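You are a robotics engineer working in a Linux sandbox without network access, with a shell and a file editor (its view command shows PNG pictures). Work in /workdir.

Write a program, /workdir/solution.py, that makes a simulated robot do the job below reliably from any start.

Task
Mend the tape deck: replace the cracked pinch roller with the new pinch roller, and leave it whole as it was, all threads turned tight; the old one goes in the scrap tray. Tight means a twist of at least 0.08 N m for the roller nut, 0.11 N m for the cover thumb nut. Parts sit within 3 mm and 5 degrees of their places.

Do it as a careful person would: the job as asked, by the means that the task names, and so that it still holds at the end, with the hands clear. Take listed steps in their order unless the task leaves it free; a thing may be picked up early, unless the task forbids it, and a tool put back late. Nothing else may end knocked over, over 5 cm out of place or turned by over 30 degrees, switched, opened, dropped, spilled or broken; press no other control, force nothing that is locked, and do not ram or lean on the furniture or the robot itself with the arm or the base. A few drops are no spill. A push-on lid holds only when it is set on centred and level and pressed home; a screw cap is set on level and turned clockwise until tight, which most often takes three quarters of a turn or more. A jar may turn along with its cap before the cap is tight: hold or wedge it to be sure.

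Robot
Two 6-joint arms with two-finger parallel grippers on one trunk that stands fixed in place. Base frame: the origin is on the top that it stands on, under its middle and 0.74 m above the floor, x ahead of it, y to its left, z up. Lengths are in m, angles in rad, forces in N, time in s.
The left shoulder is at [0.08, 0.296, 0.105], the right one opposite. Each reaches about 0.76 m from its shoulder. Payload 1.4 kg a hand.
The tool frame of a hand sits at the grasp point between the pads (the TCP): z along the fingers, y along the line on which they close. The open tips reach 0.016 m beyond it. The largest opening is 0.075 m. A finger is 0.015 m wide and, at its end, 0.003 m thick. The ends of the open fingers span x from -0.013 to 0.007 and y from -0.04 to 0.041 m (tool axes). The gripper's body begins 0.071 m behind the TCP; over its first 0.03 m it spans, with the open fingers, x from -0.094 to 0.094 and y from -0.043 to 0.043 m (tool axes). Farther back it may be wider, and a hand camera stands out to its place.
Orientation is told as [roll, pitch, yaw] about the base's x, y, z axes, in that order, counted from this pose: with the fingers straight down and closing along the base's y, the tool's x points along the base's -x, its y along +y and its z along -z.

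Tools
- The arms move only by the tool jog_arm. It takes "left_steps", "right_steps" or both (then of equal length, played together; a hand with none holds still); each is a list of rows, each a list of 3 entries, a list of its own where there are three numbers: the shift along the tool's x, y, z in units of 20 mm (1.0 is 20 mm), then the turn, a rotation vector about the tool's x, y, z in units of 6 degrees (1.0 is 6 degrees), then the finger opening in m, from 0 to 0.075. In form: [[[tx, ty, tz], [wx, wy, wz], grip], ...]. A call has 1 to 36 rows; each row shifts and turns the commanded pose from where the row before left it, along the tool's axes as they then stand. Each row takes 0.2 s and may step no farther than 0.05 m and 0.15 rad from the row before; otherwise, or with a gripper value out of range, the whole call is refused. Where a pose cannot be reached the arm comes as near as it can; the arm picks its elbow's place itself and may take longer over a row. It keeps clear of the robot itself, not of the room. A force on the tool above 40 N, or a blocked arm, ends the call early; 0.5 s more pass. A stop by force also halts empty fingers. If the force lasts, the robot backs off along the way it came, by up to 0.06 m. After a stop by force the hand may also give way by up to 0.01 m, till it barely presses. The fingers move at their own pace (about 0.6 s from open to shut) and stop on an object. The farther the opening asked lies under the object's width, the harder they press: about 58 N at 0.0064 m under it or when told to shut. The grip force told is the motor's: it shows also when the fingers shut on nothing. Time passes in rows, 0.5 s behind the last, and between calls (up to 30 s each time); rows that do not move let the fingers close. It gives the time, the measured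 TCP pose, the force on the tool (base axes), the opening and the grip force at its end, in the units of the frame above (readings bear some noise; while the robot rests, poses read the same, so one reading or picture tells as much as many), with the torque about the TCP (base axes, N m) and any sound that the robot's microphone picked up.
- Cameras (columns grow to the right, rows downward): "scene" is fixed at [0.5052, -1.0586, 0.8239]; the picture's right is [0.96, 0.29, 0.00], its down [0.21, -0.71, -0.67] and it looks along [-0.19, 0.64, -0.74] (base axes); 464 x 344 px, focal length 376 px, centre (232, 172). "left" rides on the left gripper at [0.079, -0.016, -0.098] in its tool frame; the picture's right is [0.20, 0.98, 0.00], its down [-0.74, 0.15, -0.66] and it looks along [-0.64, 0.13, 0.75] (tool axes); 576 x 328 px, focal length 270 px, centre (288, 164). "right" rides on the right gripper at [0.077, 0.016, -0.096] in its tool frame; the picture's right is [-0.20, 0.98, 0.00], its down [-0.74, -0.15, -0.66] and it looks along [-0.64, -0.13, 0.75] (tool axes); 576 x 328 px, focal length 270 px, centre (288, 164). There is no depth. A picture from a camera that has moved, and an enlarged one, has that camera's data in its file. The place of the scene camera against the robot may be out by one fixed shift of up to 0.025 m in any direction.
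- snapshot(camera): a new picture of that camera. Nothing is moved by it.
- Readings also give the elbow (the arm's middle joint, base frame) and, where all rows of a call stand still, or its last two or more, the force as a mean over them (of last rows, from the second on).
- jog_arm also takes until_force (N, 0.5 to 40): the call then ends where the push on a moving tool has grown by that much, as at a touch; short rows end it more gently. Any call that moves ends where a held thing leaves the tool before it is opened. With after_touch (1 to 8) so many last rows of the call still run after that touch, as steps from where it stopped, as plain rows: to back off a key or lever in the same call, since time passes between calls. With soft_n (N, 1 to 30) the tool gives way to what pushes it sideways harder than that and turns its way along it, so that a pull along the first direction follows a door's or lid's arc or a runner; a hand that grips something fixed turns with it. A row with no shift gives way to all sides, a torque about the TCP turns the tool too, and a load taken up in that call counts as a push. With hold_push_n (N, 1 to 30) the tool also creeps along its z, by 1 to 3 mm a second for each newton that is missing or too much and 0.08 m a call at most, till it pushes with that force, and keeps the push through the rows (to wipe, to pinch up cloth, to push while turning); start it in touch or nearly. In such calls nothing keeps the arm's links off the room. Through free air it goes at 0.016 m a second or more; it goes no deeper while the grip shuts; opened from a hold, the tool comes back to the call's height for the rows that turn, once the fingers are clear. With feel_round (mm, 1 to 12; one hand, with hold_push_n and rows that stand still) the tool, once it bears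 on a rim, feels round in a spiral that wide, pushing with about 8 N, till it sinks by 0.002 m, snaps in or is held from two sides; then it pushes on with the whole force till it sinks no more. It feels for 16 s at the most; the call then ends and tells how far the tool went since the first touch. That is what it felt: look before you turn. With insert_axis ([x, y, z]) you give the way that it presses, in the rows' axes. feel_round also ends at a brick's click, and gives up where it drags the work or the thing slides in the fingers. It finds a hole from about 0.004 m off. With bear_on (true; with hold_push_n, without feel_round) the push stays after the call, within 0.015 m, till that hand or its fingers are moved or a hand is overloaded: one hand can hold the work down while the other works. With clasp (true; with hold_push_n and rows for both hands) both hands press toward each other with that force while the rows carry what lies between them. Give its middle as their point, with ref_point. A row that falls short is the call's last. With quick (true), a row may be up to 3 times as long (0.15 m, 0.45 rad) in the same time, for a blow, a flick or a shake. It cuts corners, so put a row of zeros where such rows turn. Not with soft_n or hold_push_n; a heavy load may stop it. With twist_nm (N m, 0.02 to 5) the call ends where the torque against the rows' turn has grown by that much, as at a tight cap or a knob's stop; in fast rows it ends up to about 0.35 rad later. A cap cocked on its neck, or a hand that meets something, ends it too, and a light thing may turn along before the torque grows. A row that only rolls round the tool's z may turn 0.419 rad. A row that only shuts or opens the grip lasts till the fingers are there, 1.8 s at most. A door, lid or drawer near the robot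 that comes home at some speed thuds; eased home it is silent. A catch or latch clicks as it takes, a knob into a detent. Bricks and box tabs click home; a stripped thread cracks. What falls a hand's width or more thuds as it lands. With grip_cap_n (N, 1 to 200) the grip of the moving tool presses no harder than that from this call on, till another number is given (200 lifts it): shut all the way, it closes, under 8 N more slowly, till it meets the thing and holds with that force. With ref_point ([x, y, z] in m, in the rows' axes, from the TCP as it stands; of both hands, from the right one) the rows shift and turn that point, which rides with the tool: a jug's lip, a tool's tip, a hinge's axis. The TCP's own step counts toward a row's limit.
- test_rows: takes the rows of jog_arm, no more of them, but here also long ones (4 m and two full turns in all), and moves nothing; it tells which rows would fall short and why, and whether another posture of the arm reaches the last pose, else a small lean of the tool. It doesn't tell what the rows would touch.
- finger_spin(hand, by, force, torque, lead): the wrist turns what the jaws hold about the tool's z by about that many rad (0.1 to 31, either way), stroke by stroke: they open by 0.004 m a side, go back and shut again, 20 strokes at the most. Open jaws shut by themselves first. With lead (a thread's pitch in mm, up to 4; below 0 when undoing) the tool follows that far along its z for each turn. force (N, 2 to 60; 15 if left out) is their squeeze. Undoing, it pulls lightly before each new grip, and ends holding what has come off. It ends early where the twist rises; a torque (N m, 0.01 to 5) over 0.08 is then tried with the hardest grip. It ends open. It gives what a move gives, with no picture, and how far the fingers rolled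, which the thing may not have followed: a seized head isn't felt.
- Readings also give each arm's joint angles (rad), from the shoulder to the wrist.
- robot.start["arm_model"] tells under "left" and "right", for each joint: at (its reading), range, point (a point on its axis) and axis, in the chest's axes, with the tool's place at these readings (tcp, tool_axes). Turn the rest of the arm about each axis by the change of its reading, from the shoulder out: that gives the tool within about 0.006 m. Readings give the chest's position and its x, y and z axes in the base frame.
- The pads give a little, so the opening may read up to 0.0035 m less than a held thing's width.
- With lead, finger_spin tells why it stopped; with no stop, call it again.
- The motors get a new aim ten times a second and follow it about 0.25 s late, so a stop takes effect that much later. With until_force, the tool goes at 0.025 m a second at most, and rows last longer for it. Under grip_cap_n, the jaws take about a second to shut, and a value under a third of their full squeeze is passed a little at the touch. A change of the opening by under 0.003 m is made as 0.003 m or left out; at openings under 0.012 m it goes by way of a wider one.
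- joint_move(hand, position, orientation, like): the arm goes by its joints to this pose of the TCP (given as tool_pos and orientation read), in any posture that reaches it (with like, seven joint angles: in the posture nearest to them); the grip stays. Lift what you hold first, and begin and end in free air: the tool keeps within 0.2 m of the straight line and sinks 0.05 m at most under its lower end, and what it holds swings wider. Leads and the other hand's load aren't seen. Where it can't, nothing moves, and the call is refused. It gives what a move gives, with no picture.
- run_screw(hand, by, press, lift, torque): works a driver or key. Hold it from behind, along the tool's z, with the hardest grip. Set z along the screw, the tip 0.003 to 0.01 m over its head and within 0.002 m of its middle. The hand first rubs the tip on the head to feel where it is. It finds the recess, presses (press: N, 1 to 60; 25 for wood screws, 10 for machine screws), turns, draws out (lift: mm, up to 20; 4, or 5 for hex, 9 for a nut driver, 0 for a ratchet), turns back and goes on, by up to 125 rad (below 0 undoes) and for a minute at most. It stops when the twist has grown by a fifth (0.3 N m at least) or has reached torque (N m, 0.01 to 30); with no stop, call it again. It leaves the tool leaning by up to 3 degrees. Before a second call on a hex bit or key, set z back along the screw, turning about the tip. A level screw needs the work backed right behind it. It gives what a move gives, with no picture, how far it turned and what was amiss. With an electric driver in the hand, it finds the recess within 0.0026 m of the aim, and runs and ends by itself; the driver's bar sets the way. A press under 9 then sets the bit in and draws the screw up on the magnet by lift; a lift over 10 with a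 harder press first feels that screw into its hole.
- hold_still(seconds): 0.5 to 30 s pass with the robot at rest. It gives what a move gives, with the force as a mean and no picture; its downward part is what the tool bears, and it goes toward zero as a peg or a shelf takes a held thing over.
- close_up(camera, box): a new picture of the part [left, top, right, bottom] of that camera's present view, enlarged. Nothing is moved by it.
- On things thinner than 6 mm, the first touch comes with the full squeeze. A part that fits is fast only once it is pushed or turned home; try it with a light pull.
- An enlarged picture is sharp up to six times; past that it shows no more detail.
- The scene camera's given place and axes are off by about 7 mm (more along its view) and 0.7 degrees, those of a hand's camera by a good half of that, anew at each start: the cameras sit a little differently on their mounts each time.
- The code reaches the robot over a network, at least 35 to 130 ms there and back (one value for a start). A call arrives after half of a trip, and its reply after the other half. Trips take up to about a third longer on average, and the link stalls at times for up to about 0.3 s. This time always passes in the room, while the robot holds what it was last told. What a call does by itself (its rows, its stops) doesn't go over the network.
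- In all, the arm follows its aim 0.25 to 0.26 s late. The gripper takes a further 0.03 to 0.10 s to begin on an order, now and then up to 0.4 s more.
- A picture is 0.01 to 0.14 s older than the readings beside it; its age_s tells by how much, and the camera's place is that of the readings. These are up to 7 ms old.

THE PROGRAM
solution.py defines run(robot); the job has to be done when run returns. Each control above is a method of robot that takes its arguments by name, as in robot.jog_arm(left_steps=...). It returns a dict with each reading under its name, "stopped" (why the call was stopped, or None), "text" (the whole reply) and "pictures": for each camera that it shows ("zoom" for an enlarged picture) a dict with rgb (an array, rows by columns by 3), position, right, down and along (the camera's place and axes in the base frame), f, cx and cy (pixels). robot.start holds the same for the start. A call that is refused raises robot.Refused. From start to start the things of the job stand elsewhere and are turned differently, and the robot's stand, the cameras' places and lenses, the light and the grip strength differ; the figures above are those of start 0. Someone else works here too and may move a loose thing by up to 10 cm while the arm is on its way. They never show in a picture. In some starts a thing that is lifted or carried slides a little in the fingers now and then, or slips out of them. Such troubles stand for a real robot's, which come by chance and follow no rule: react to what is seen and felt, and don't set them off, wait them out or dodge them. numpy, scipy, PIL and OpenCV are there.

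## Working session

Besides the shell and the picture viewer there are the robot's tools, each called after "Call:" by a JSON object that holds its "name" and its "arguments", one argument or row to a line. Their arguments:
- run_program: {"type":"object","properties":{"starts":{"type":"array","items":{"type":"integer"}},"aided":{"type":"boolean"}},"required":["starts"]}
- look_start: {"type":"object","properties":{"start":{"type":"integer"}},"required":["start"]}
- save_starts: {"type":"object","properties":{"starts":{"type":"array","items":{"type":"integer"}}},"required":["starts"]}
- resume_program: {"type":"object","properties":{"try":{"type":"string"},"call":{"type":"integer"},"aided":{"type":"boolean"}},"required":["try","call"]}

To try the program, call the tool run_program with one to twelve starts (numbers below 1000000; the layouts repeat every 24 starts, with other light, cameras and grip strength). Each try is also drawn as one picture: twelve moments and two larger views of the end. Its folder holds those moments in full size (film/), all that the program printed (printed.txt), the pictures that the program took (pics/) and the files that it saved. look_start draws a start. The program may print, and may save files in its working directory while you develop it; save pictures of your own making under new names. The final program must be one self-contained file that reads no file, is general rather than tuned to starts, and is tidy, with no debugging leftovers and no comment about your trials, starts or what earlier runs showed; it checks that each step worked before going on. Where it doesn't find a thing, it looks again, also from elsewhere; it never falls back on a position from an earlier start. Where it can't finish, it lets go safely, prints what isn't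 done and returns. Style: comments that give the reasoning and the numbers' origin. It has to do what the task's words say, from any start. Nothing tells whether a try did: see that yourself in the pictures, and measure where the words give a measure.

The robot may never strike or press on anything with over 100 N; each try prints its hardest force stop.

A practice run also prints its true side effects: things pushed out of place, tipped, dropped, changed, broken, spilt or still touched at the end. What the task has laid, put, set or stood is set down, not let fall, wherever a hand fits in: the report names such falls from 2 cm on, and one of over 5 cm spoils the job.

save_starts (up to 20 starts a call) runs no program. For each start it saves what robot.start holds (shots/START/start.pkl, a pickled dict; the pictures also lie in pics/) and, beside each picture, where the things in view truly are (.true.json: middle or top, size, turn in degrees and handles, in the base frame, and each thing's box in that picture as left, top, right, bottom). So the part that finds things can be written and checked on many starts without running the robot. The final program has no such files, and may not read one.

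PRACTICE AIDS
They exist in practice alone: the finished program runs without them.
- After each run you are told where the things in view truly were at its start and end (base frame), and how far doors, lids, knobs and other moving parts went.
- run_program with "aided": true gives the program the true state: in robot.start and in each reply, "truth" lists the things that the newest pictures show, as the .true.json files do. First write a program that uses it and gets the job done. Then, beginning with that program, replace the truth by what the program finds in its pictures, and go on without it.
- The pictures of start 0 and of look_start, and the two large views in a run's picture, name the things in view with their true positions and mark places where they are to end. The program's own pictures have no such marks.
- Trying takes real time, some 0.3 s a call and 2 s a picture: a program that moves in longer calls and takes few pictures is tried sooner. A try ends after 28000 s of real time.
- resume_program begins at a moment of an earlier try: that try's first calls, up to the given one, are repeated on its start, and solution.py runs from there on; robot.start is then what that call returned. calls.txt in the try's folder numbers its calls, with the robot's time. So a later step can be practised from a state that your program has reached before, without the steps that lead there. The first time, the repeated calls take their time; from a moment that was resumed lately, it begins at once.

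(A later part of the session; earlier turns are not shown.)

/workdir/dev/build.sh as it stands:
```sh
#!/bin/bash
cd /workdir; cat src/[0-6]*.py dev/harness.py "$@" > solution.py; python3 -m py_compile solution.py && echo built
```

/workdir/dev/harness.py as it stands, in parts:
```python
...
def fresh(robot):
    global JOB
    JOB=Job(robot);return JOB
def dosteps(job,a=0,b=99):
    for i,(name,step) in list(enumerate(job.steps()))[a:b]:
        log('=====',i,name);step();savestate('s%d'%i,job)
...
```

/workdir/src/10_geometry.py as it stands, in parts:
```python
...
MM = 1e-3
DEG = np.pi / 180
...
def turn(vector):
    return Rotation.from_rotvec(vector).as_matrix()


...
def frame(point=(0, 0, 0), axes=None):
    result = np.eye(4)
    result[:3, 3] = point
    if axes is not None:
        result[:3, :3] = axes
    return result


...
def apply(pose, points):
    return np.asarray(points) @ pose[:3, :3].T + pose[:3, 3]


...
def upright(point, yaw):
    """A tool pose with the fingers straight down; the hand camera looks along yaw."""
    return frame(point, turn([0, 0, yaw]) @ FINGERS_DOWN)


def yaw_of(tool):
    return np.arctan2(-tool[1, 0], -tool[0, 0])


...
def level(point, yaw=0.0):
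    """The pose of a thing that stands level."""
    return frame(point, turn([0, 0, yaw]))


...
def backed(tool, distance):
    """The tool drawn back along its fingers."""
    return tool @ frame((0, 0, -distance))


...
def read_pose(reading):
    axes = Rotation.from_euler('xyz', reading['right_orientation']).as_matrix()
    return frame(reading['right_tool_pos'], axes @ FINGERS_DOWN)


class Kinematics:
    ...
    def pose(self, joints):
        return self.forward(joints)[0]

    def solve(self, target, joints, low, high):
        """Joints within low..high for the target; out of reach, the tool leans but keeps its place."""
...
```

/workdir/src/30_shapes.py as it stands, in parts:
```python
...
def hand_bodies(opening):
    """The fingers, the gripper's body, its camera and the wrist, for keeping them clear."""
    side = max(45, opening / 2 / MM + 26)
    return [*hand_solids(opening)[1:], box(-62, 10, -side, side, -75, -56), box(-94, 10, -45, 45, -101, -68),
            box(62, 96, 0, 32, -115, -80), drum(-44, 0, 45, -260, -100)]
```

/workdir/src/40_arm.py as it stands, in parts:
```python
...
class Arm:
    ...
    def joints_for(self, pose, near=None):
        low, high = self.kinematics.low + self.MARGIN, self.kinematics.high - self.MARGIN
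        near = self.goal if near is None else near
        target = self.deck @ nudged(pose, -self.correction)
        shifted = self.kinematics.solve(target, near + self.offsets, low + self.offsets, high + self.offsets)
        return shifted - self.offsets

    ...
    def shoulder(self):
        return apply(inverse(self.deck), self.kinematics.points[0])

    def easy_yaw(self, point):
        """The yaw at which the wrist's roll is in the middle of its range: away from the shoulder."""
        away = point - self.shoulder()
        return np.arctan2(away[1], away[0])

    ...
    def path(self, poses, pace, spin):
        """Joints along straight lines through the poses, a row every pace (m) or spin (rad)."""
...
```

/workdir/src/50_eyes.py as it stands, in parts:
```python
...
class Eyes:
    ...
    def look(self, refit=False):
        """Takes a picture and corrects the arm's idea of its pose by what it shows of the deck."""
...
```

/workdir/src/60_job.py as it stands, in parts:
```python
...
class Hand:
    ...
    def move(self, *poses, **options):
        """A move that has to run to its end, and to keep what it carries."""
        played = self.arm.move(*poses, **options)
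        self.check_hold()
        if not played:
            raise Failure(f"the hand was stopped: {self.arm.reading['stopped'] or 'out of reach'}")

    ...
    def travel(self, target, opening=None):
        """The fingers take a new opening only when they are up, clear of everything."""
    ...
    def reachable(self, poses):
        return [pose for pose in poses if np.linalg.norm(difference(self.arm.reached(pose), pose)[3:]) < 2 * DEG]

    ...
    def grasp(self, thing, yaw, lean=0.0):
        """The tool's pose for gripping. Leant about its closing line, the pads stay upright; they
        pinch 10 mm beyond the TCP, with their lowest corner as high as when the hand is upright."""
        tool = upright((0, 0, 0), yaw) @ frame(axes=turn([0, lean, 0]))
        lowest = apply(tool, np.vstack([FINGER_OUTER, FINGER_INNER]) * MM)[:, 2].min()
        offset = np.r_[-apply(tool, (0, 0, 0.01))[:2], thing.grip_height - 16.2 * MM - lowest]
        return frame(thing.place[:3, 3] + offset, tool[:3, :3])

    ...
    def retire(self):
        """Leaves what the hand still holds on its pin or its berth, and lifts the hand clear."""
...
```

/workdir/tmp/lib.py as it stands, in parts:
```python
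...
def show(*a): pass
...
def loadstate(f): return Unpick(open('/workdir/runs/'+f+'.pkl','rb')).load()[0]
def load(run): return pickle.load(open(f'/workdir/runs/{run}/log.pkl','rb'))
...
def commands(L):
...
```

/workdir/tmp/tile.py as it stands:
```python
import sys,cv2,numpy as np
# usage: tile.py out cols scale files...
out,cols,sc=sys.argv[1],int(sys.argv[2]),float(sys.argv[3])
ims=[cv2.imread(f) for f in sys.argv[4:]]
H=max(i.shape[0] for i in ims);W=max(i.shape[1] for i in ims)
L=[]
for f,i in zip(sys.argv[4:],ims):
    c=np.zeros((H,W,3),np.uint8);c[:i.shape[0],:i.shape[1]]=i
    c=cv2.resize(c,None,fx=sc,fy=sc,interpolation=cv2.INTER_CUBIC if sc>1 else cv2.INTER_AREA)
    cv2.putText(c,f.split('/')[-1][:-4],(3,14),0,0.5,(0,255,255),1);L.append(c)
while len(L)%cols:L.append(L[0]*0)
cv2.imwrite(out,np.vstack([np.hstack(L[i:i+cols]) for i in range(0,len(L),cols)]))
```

View /workdir/runs/023_start19/film.png

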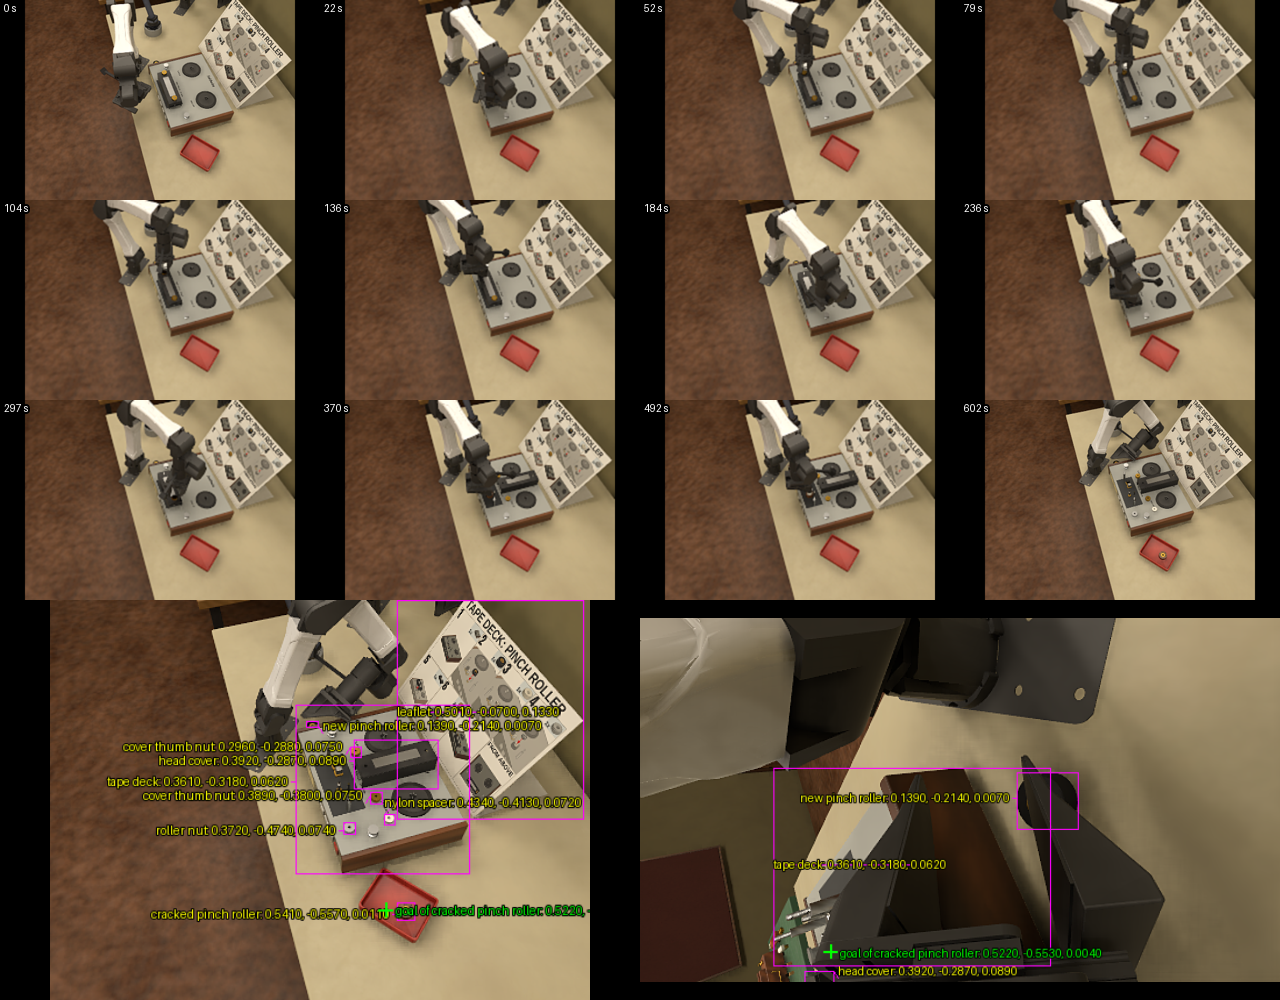

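```bash
cd /workdir && cat > tmp/t9.py <<'E'
exec(open('/workdir/tmp/lib.py').read())
L=load('023_start19');C=commands(L)
for i in range(288,294):
    n,k,r=L[i]
    if n=='jog_arm':
        print(i,len(k['right_steps']),k.get('quick'),'t',r['time'],'F',r['right_ft_force'],'M',r['right_moment'],'q',C[i][1],'lag',(C[i][0][-1]-C[i][1])*1e3,r['stopped'],r.get("right joints allow a turn about the tool's z of"))
    print('   before',r['state'][0][:3,3]*1e3,yaw_of(r['state'][0])/DEG)
print(np.round(C[292][0],3))
job=loadstate('023_start19/s7');arm=job.hand.arm
P=L[293][2]['state'][0]
bodies=hand_bodies(0.047)
for b in bodies: c=apply(P,b);print(c.min(0)*1e3,c.max(0)*1e3)
print(arm.shoulder(),arm.offsets/DEG)
E
python3 tmp/t9.py; python3 tmp/tile.py tmp/o.png 2 1 runs/023_start19/pics/335_right.png runs/023_start19/pics/330_right.png
```

```text
288 3 None t 583.3 F [-0.1, 0.1, 0.4] M [0.01, 0.03, 0.0] q [ 0.92 -0.23  1.89  1.4   1.57  0.58] lag [-5.59 -2.42 -4.57  8.6  -4.97  4.83] None [1.571, -2.967]
   before [-260.54   66.38  160.73] 65.05503918542978
289 10 None t 585.9 F [-1.1, 1.0, 2.2] M [-0.05, -0.08, -0.02] q [ 0.75 -0.5   2.48  1.07  1.56  0.51] lag [ -8.03 -11.44  -0.61  12.57  -2.43   0.73] None [1.047, -0.349]
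   before [-260.14   68.48  157.02] 65.47250100961249
   before [-232.84    5.84   50.82] 59.55994944681932
   before [-233.13    6.72   50.45] 59.45065120019278
292 6 None t 587.9 F [-8.1, 5.3, 25.4] M [-0.92, -1.5, 0.0] q [ 0.77 -0.5   2.53  1.03  1.54  0.54] lag [-20.11  26.31  66.85 -79.54  22.67 -20.68] None [0.698, -0.175]
   before [-233.13    6.72   50.45] 59.45065120019278
293 2 True t 589.0 F [0.9, 2.5, 6.3] M [-0.21, -0.27, 0.06] q [ 0.77 -0.42  2.48  1.06  1.52  0.55] lag [-21.48 130.81 112.68 -63.35  51.47 -33.  ] stopped in row 2 (right hand): the force on the tool passed its limit at 51 N (the readings are from after the stop); the commanded pose is now the measured one [0.698, -0.349]
   before [-239.79    6.79   41.08] 58.993231890912774
[[ 0.74 -0.5   2.53  1.02  1.57  0.51]
 [ 0.76 -0.49  2.56  0.98  1.57  0.53]
 [ 0.76 -0.48  2.58  0.95  1.57  0.53]
 [ 0.76 -0.47  2.61  0.92  1.57  0.53]
 [ 0.76 -0.47  2.61  0.94  1.57  0.53]
 [ 0.75 -0.48  2.59  0.95  1.56  0.52]]
[-223.24  -15.34   24.07] [-200.2    25.74   61.97]
[-222.15  -26.42   37.46] [-192.78   36.95   98.32]
[-269.72   13.83   25.74] [-240.46   49.94   63.46]
[-284.69   11.17   38.96] [-233.04   61.15  100.64]
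[-285.78  -28.39   95.38] [-163.35   84.58  117.63]
[-281.58  -26.46  107.47] [-149.99  109.52  143.48]
[-314.41  -77.21  121.14] [-268.5   -31.07  157.2 ]
[-257.97   -3.04  139.56] [-166.18   86.67  302.28]
[-0.21 -0.1   0.06] [ 0.02  0.18 -0.08  4.31 -0.14 -0.61]
```

View /workdir/tmp/o.png

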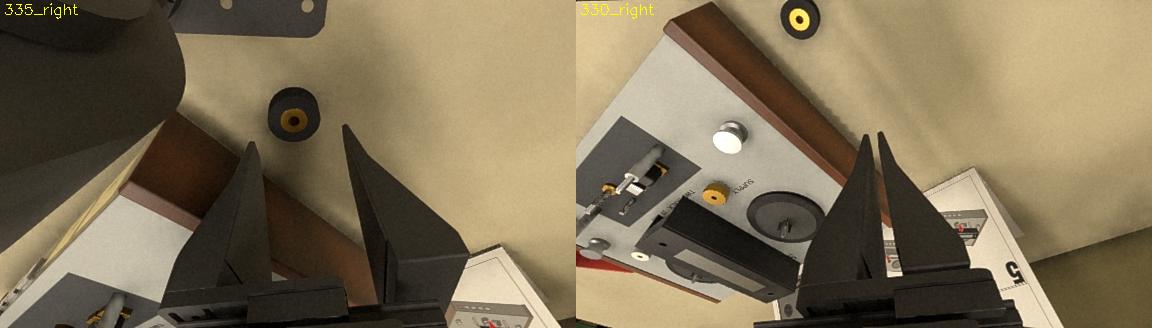

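```bash
cd /workdir && cat > tmp/t10.py <<'E'
exec(open('/workdir/tmp/lib.py').read())
np.set_printoptions(precision=3)
for run,st,a,b in (('023_start0','s12',570,586),('023_start2','s12',555,567)):
    L=load(run);job=loadstate(run+'/'+st);arm=job.hand.arm;K=arm.kinematics
    i0=[int(l[1:].split()[0]) for l in open(f'runs/{run}/trace.txt') if 'STATE '+st in l][0]
    print(run,'state at',i0,'offsets',arm.offsets/DEG,'cmd-joints',arm.command-arm.joints)
    P=K.pose(arm.command);q=arm.command
    for i in range(i0+1,b):
        n,k,r=L[i]
        if n!='jog_arm':continue
        qs=[]
        for s,w,g in k['right_steps']:
            P=P@frame(np.array(s)*0.02,turn(np.array(w)*6*DEG));q=K.solve(P,q,K.low-1,K.high+1);qs.append(q)
        m=np.array(r['right_joint angles'])[K.JOINTS]
        print(i,len(qs),'J4 cmds',np.array(qs)[:,3].round(3),'meas',m,'cmd-m',(q-m)*1e3,'SHORT' if 'short by' in r['text'] else '')
        if 'short by' in r['text']: P=read_pose(r);q=m
E
python3 tmp/t10.py | cut -c1-260
```

```text
023_start0 state at 564 offsets [ 0.023  0.1    0.076  1.171 -0.659  1.287] cmd-joints [-0.004 -0.002  0.001 -0.004 -0.     0.016]
566 13 J4 cmds [1.432 1.463 1.413 1.414 1.436 1.453 1.469 1.488 1.475 1.341 1.292 1.319 1.329] meas [-0.326  0.351  1.429  1.333  1.587  0.768] cmd-m [-6.1    5.424  0.558 -3.562 -4.45  -8.118] 
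569 7 J4 cmds [1.277 1.255 1.23  1.199 1.18  1.191 1.201] meas [-0.332  0.358  1.548  1.194  1.578  0.757] cmd-m [-3.921 -2.854  9.589  6.976  1.031  0.099] 
571 2 J4 cmds [1.244 1.211] meas [-0.332  0.358  1.548  1.197  1.58   0.757] cmd-m [-3.925 -2.858  9.593 13.533  4.342  0.087] 
572 2 J4 cmds [1.254 1.219] meas [-0.332  0.358  1.548  1.199  1.58   0.757] cmd-m [-3.937  6.704  9.683 20.068  5.539  0.108] 
573 2 J4 cmds [1.258 1.221] meas [-0.332  0.358  1.548  1.199  1.58   0.757] cmd-m [-3.943  8.355  9.721 22.08   7.859  0.117] 
574 2 J4 cmds [1.267 1.227] meas [-0.332  0.358  1.548  1.199  1.581  0.757] cmd-m [-3.945  8.353  9.723 27.997  9.178  0.151] 
575 2 J4 cmds [1.268 1.229] meas [-0.332  0.358  1.548  1.201  1.581  0.757] cmd-m [-3.946  8.352  9.724 28.119 10.989  0.167] 
576 2 J4 cmds [1.274 1.235] meas [-0.332  0.358  1.548  1.201  1.583  0.757] cmd-m [-3.949  8.349  9.728 34.324 15.313  0.235] 
577 2 J4 cmds [1.278 1.24 ] meas [-0.33   0.358  1.548  1.201  1.583  0.757] cmd-m [-5.951  8.349  9.729 39.384 16.171  0.296] 
578 2 J4 cmds [1.281 1.244] meas [-0.33   0.358  1.548  1.203  1.585  0.757] cmd-m [-5.953  8.348  9.729 41.136 15.413  0.341] 
579 1 J4 cmds [1.244] meas [-0.33   0.358  1.548  1.23   1.593  0.757] cmd-m [-5.953  8.348  9.729 14.136  7.413  0.341] 
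582 12 J4 cmds [1.413 1.517 1.573 1.551 1.532 1.517 1.505 1.491 1.475 1.459 1.466 1.476] meas [-0.332  0.368  1.328  1.511  1.592  0.742] cmd-m [  -27.858   -61.877    43.739   -35.035    25.828 -1226.429] SHORT
584 11 J4 cmds [1.532 1.483 1.532 1.486 1.532 1.489 1.53  1.492 1.527 1.496 1.51 ] meas [-0.33   0.382  1.33   1.52   1.595  0.74 ] cmd-m [ -1.968 -12.889  -2.159  -9.695  -4.302   0.643] SHORT
585 20 J4 cmds [1.484 1.49  1.49  1.49  1.49  1.49  1.484 1.464 1.458 1.446 1.434 1.422 1.411 1.4   1.369 1.272 1.199 1.152 1.178 1.188] meas [-0.124  0.208  1.735  1.199  1.583 -1.829] cmd-m [  9.296 -26.428  -7.775 -10.706  -1.727  10.568] 
023_start2 state at 545 offsets [-0.015  0.075 -0.151  1.43   3.244  0.282] cmd-joints [-0.006  0.005 -0.004 -0.001 -0.001  0.014]
547 14 J4 cmds [1.423 1.453 1.401 1.401 1.417 1.439 1.454 1.472 1.492 1.479 1.344 1.296 1.323 1.333] meas [-0.358  0.363  1.415  1.339  1.513  0.778] cmd-m [-0.881 -1.973 10.653 -5.981 -0.654  0.673] 
550 6 J4 cmds [1.26  1.229 1.202 1.183 1.193 1.204] meas [-0.358  0.361  1.548  1.194  1.51   0.777] cmd-m [-0.594 -5.087  7.203  9.828  3.494  2.216] 
552 2 J4 cmds [1.245 1.21 ] meas [-0.358  0.361  1.548  1.196  1.511  0.777] cmd-m [-0.593 -1.485  7.202 14.382  4.636  2.216] 
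553 2 J4 cmds [1.252 1.216] meas [-0.356  0.361  1.548  1.196  1.511  0.777] cmd-m [-2.59  -2.761  7.187 19.616  7.456  2.23 ] 
554 2 J4 cmds [1.257 1.219] meas [-0.358  0.361  1.548  1.197  1.513  0.777] cmd-m [-0.562 -6.592  7.092 21.613 14.624  2.251] 
555 2 J4 cmds [1.263 1.224] meas [-0.356  0.358  1.548  1.201  1.515  0.777] cmd-m [-2.552 -4.683  7.051 22.71   9.824  2.298] 
556 2 J4 cmds [1.259 1.226] meas [-0.356  0.358  1.548  1.201  1.515  0.777] cmd-m [-2.556 -4.283  7.072 24.704 13.695  2.32 ] 
557 2 J4 cmds [1.263 1.229] meas [-0.358  0.358  1.548  1.201  1.515  0.777] cmd-m [-0.556 -4.284  7.073 28.477 13.955  2.363] 
558 2 J4 cmds [1.268 1.234] meas [-0.36   0.358  1.548  1.203  1.515  0.777] cmd-m [ 1.444 -4.285  7.074 31.335 13.954  2.418] 
559 2 J4 cmds [1.275 1.241] meas [-0.358  0.358  1.548  1.203  1.515  0.777] cmd-m [-0.555 -4.286  7.075 38.244 13.952  2.497] 
560 1 J4 cmds [1.241] meas [-0.358  0.358  1.548  1.227  1.518  0.777] cmd-m [-0.555 -4.286  7.075 14.244 10.952  2.497] 
563 12 J4 cmds [1.406 1.508 1.572 1.545 1.543 1.521 1.509 1.498 1.482 1.465 1.473 1.482] meas [-0.356  0.363  1.318  1.51   1.518  0.768] cmd-m [  -30.432   -60.437    48.573   -27.806    26.57  -1226.258] SHORT
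565 11 J4 cmds [1.532 1.48  1.532 1.483 1.53  1.486 1.527 1.49  1.524 1.493 1.508] meas [-0.353  0.391  1.339  1.522  1.529  0.759] cmd-m [ -3.141 -30.681 -18.302 -14.4   -10.542   9.809] SHORT
566 7 J4 cmds [1.483 1.465 1.364 1.289 1.242 1.268 1.278] meas [-0.354  0.374  1.503  1.286  1.531  0.789] cmd-m [ -3.79   -8.597 -13.007  -7.645 -11.307  -5.991] 
```

```bash
cd /workdir
python3 - <<'E'
import pickle,glob,numpy as np,json
for s in range(24):
    f=glob.glob(f'/workdir/shots/{s}/pics/*scene*.true.json')
    if not f: continue
    T=json.load(open(f[0]));T=T if isinstance(T,list) else T.get('things',T)
    d={t['name']:t for t in T}
    if 'new pinch roller' not in d: print(s,'hidden');continue
    c=np.array(d['head cover']['centre'][:2]);a=np.radians(d['head cover']['yaw']);p=np.array(d['new pinch roller']['centre'][:2])-c
    print(s,np.round([1e3*(p[0]*np.cos(a)+p[1]*np.sin(a)),1e3*(-p[0]*np.sin(a)+p[1]*np.cos(a))]),end='; ')
E
cat > dev/e16.py <<'E'
import re
def main(robot):
    job=fresh(robot);dosteps(job,0,2);hand=job.hand;arm=hand.arm;r=job.new_roller;out={}
    hand.travel(upright((-0.26,0.09,0.155),arm.easy_yaw(np.array([-0.26,0.09,0]))),0.047)
    for pt,sides in (((-231,5),(0,12,-12)),((-245,45),(0,)),((-402,69),(0,)),((-378,-10),(0,))):
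        r.place=level((pt[0]*MM,pt[1]*MM,0));p=r.place[:3,3]
        for side in sides:
          for lean in (0,15,30,45,-15,-30,-45):
            for roll in range(-110,111,10):
                g=hand.grasp(r,arm.easy_yaw(p)+roll*DEG,lean*DEG);g=frame(g[:3,3],turn([0,side*DEG,0])@g[:3,:3])
                if not hand.reachable([g]): continue
                route=arm.path([*hand.route(backed(g,0.031)),g],0.08,0.42);n=len(route);q=route[-1];more=[]
                for size in (4,8,12):
                    for d in ((1,0,0),(0,1,0),(-1,0,0),(0,-1,0),(0,0,-1)):
                        more.append(arm.joints_for(frame(g[:3,3]+size*MM*np.array(d),g[:3,:3]),q))
                rows,_=arm.rows([*route,*more])
                out[pt,side,lean,roll]=(len(rows)-15,robot.r.test_rows(right_steps=rows[:36])['text'],g)
    pickle.dump(out,open('oracle.pkl','wb'))
    probes=[]
    for z in (19,47):
        for yaw in (0,45,75,90,105,120,135):
            y=0.075
            hand.travel(upright((0.262,y,z*MM),yaw*DEG),0.047)
            for x in np.arange(256,180,-6):
                arm.move(upright((x*MM,y,z*MM),yaw*DEG),pace=3*MM)
                if arm.pose()[0,3]>(x+6)*MM: break
            hand.eyes.look();show(arm,'probe %d %d'%(z,yaw));probes.append((z,yaw,arm.pose(),arm.opening,arm.reading['right_ft_force'],arm.reading['right_moment']))
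            arm.move(upright((0.262,y,z*MM),yaw*DEG))
            pickle.dump(probes,open('probes.pkl','wb'))
    hand.retire()
E
dev/build.sh dev/e16.py
```

```text
0 [-300.   44.]; 1 [-241.   42.]; 2 [-253.   57.]; 3 [-261.  156.]; 4 [-283.  100.]; 5 [-296.   45.]; 6 hidden
7 [-303.  182.]; 8 [-278.   39.]; 9 [-268.  190.]; 10 [-325.   90.]; 11 [-378.  -10.]; 12 [-274.  151.]; 13 [-326.   94.]; 14 [-278.   26.]; 15 [-359.   56.]; 17 [-351.  190.]; 18 [-253.  173.]; 19 [-230.    5.]; 20 [-402.   69.]; 21 [-299.  141.]; 22 [-233.  151.]; 23 [-242.  167.]; built
```

Call:
{"name": "run_program", "arguments": {
  "starts": [20],
  "aided": true
}}

```text
start 20: the program ran to its end; ended at 208 s after 865 calls; force stops 0; side effects: none; picture: runs/024_start20/film.png
truly, at the start (base frame, m): new pinch roller middle [0.063, -0.047, 0.007], turned -149.0 degrees; head cover middle [0.298, -0.38, 0.09], turned -45.0 degrees; cover thumb nut middle [0.249, -0.331, 0.116], turned -45.0 degrees; cover thumb nut middle [0.348, -0.43, 0.116], turned -67.0 degrees; deck scrap top [0.631, -0.566, 0.004], turned -55.0 degrees; tape deck middle [0.361, -0.318, 0.062], turned -45.0 degrees
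truly, at the end (base frame, m): new pinch roller middle [0.063, -0.047, 0.007], turned -149.0 degrees; head cover middle [0.298, -0.38, 0.089], turned -45.0 degrees; cover thumb nut middle [0.348, -0.43, 0.116], turned -67.0 degrees; deck scrap top [0.633, -0.568, 0.004], turned -55.0 degrees; scrap tray middle [0.633, -0.568, 0.013], turned -55.0 degrees; tape deck middle [0.361, -0.318, 0.062], turned -45.0 degrees; leaflet middle [0.6, -0.128, 0.133], turned -59.0 degrees
EXC <run_path>.Failure: the hand was stopped: out of reach
```

```bash
cd /workdir && ls && wc -l src/*.py dev/*.py
```

```text
__pycache__
dev
pics
runs
shots
solution.py
src
start0
tmp
  166 src/10_geometry.py
  193 src/20_edges.py
  140 src/30_shapes.py
  227 src/40_arm.py
  180 src/50_eyes.py
  500 src/60_job.py
   74 src/65_steps.py
   16 dev/e1.py
   12 dev/e10.py
    4 dev/e11.py
    8 dev/e12.py
    9 dev/e13.py
   22 dev/e14.py
   28 dev/e15.py
   30 dev/e16.py
   12 dev/e2.py
   21 dev/e3.py
   17 dev/e4.py
   20 dev/e5.py
   58 dev/e6.py
   18 dev/e7.py
   16 dev/e8.py
    9 dev/e9.py
   53 dev/harness.py
   72 dev/xlib.py
 1905 total
```

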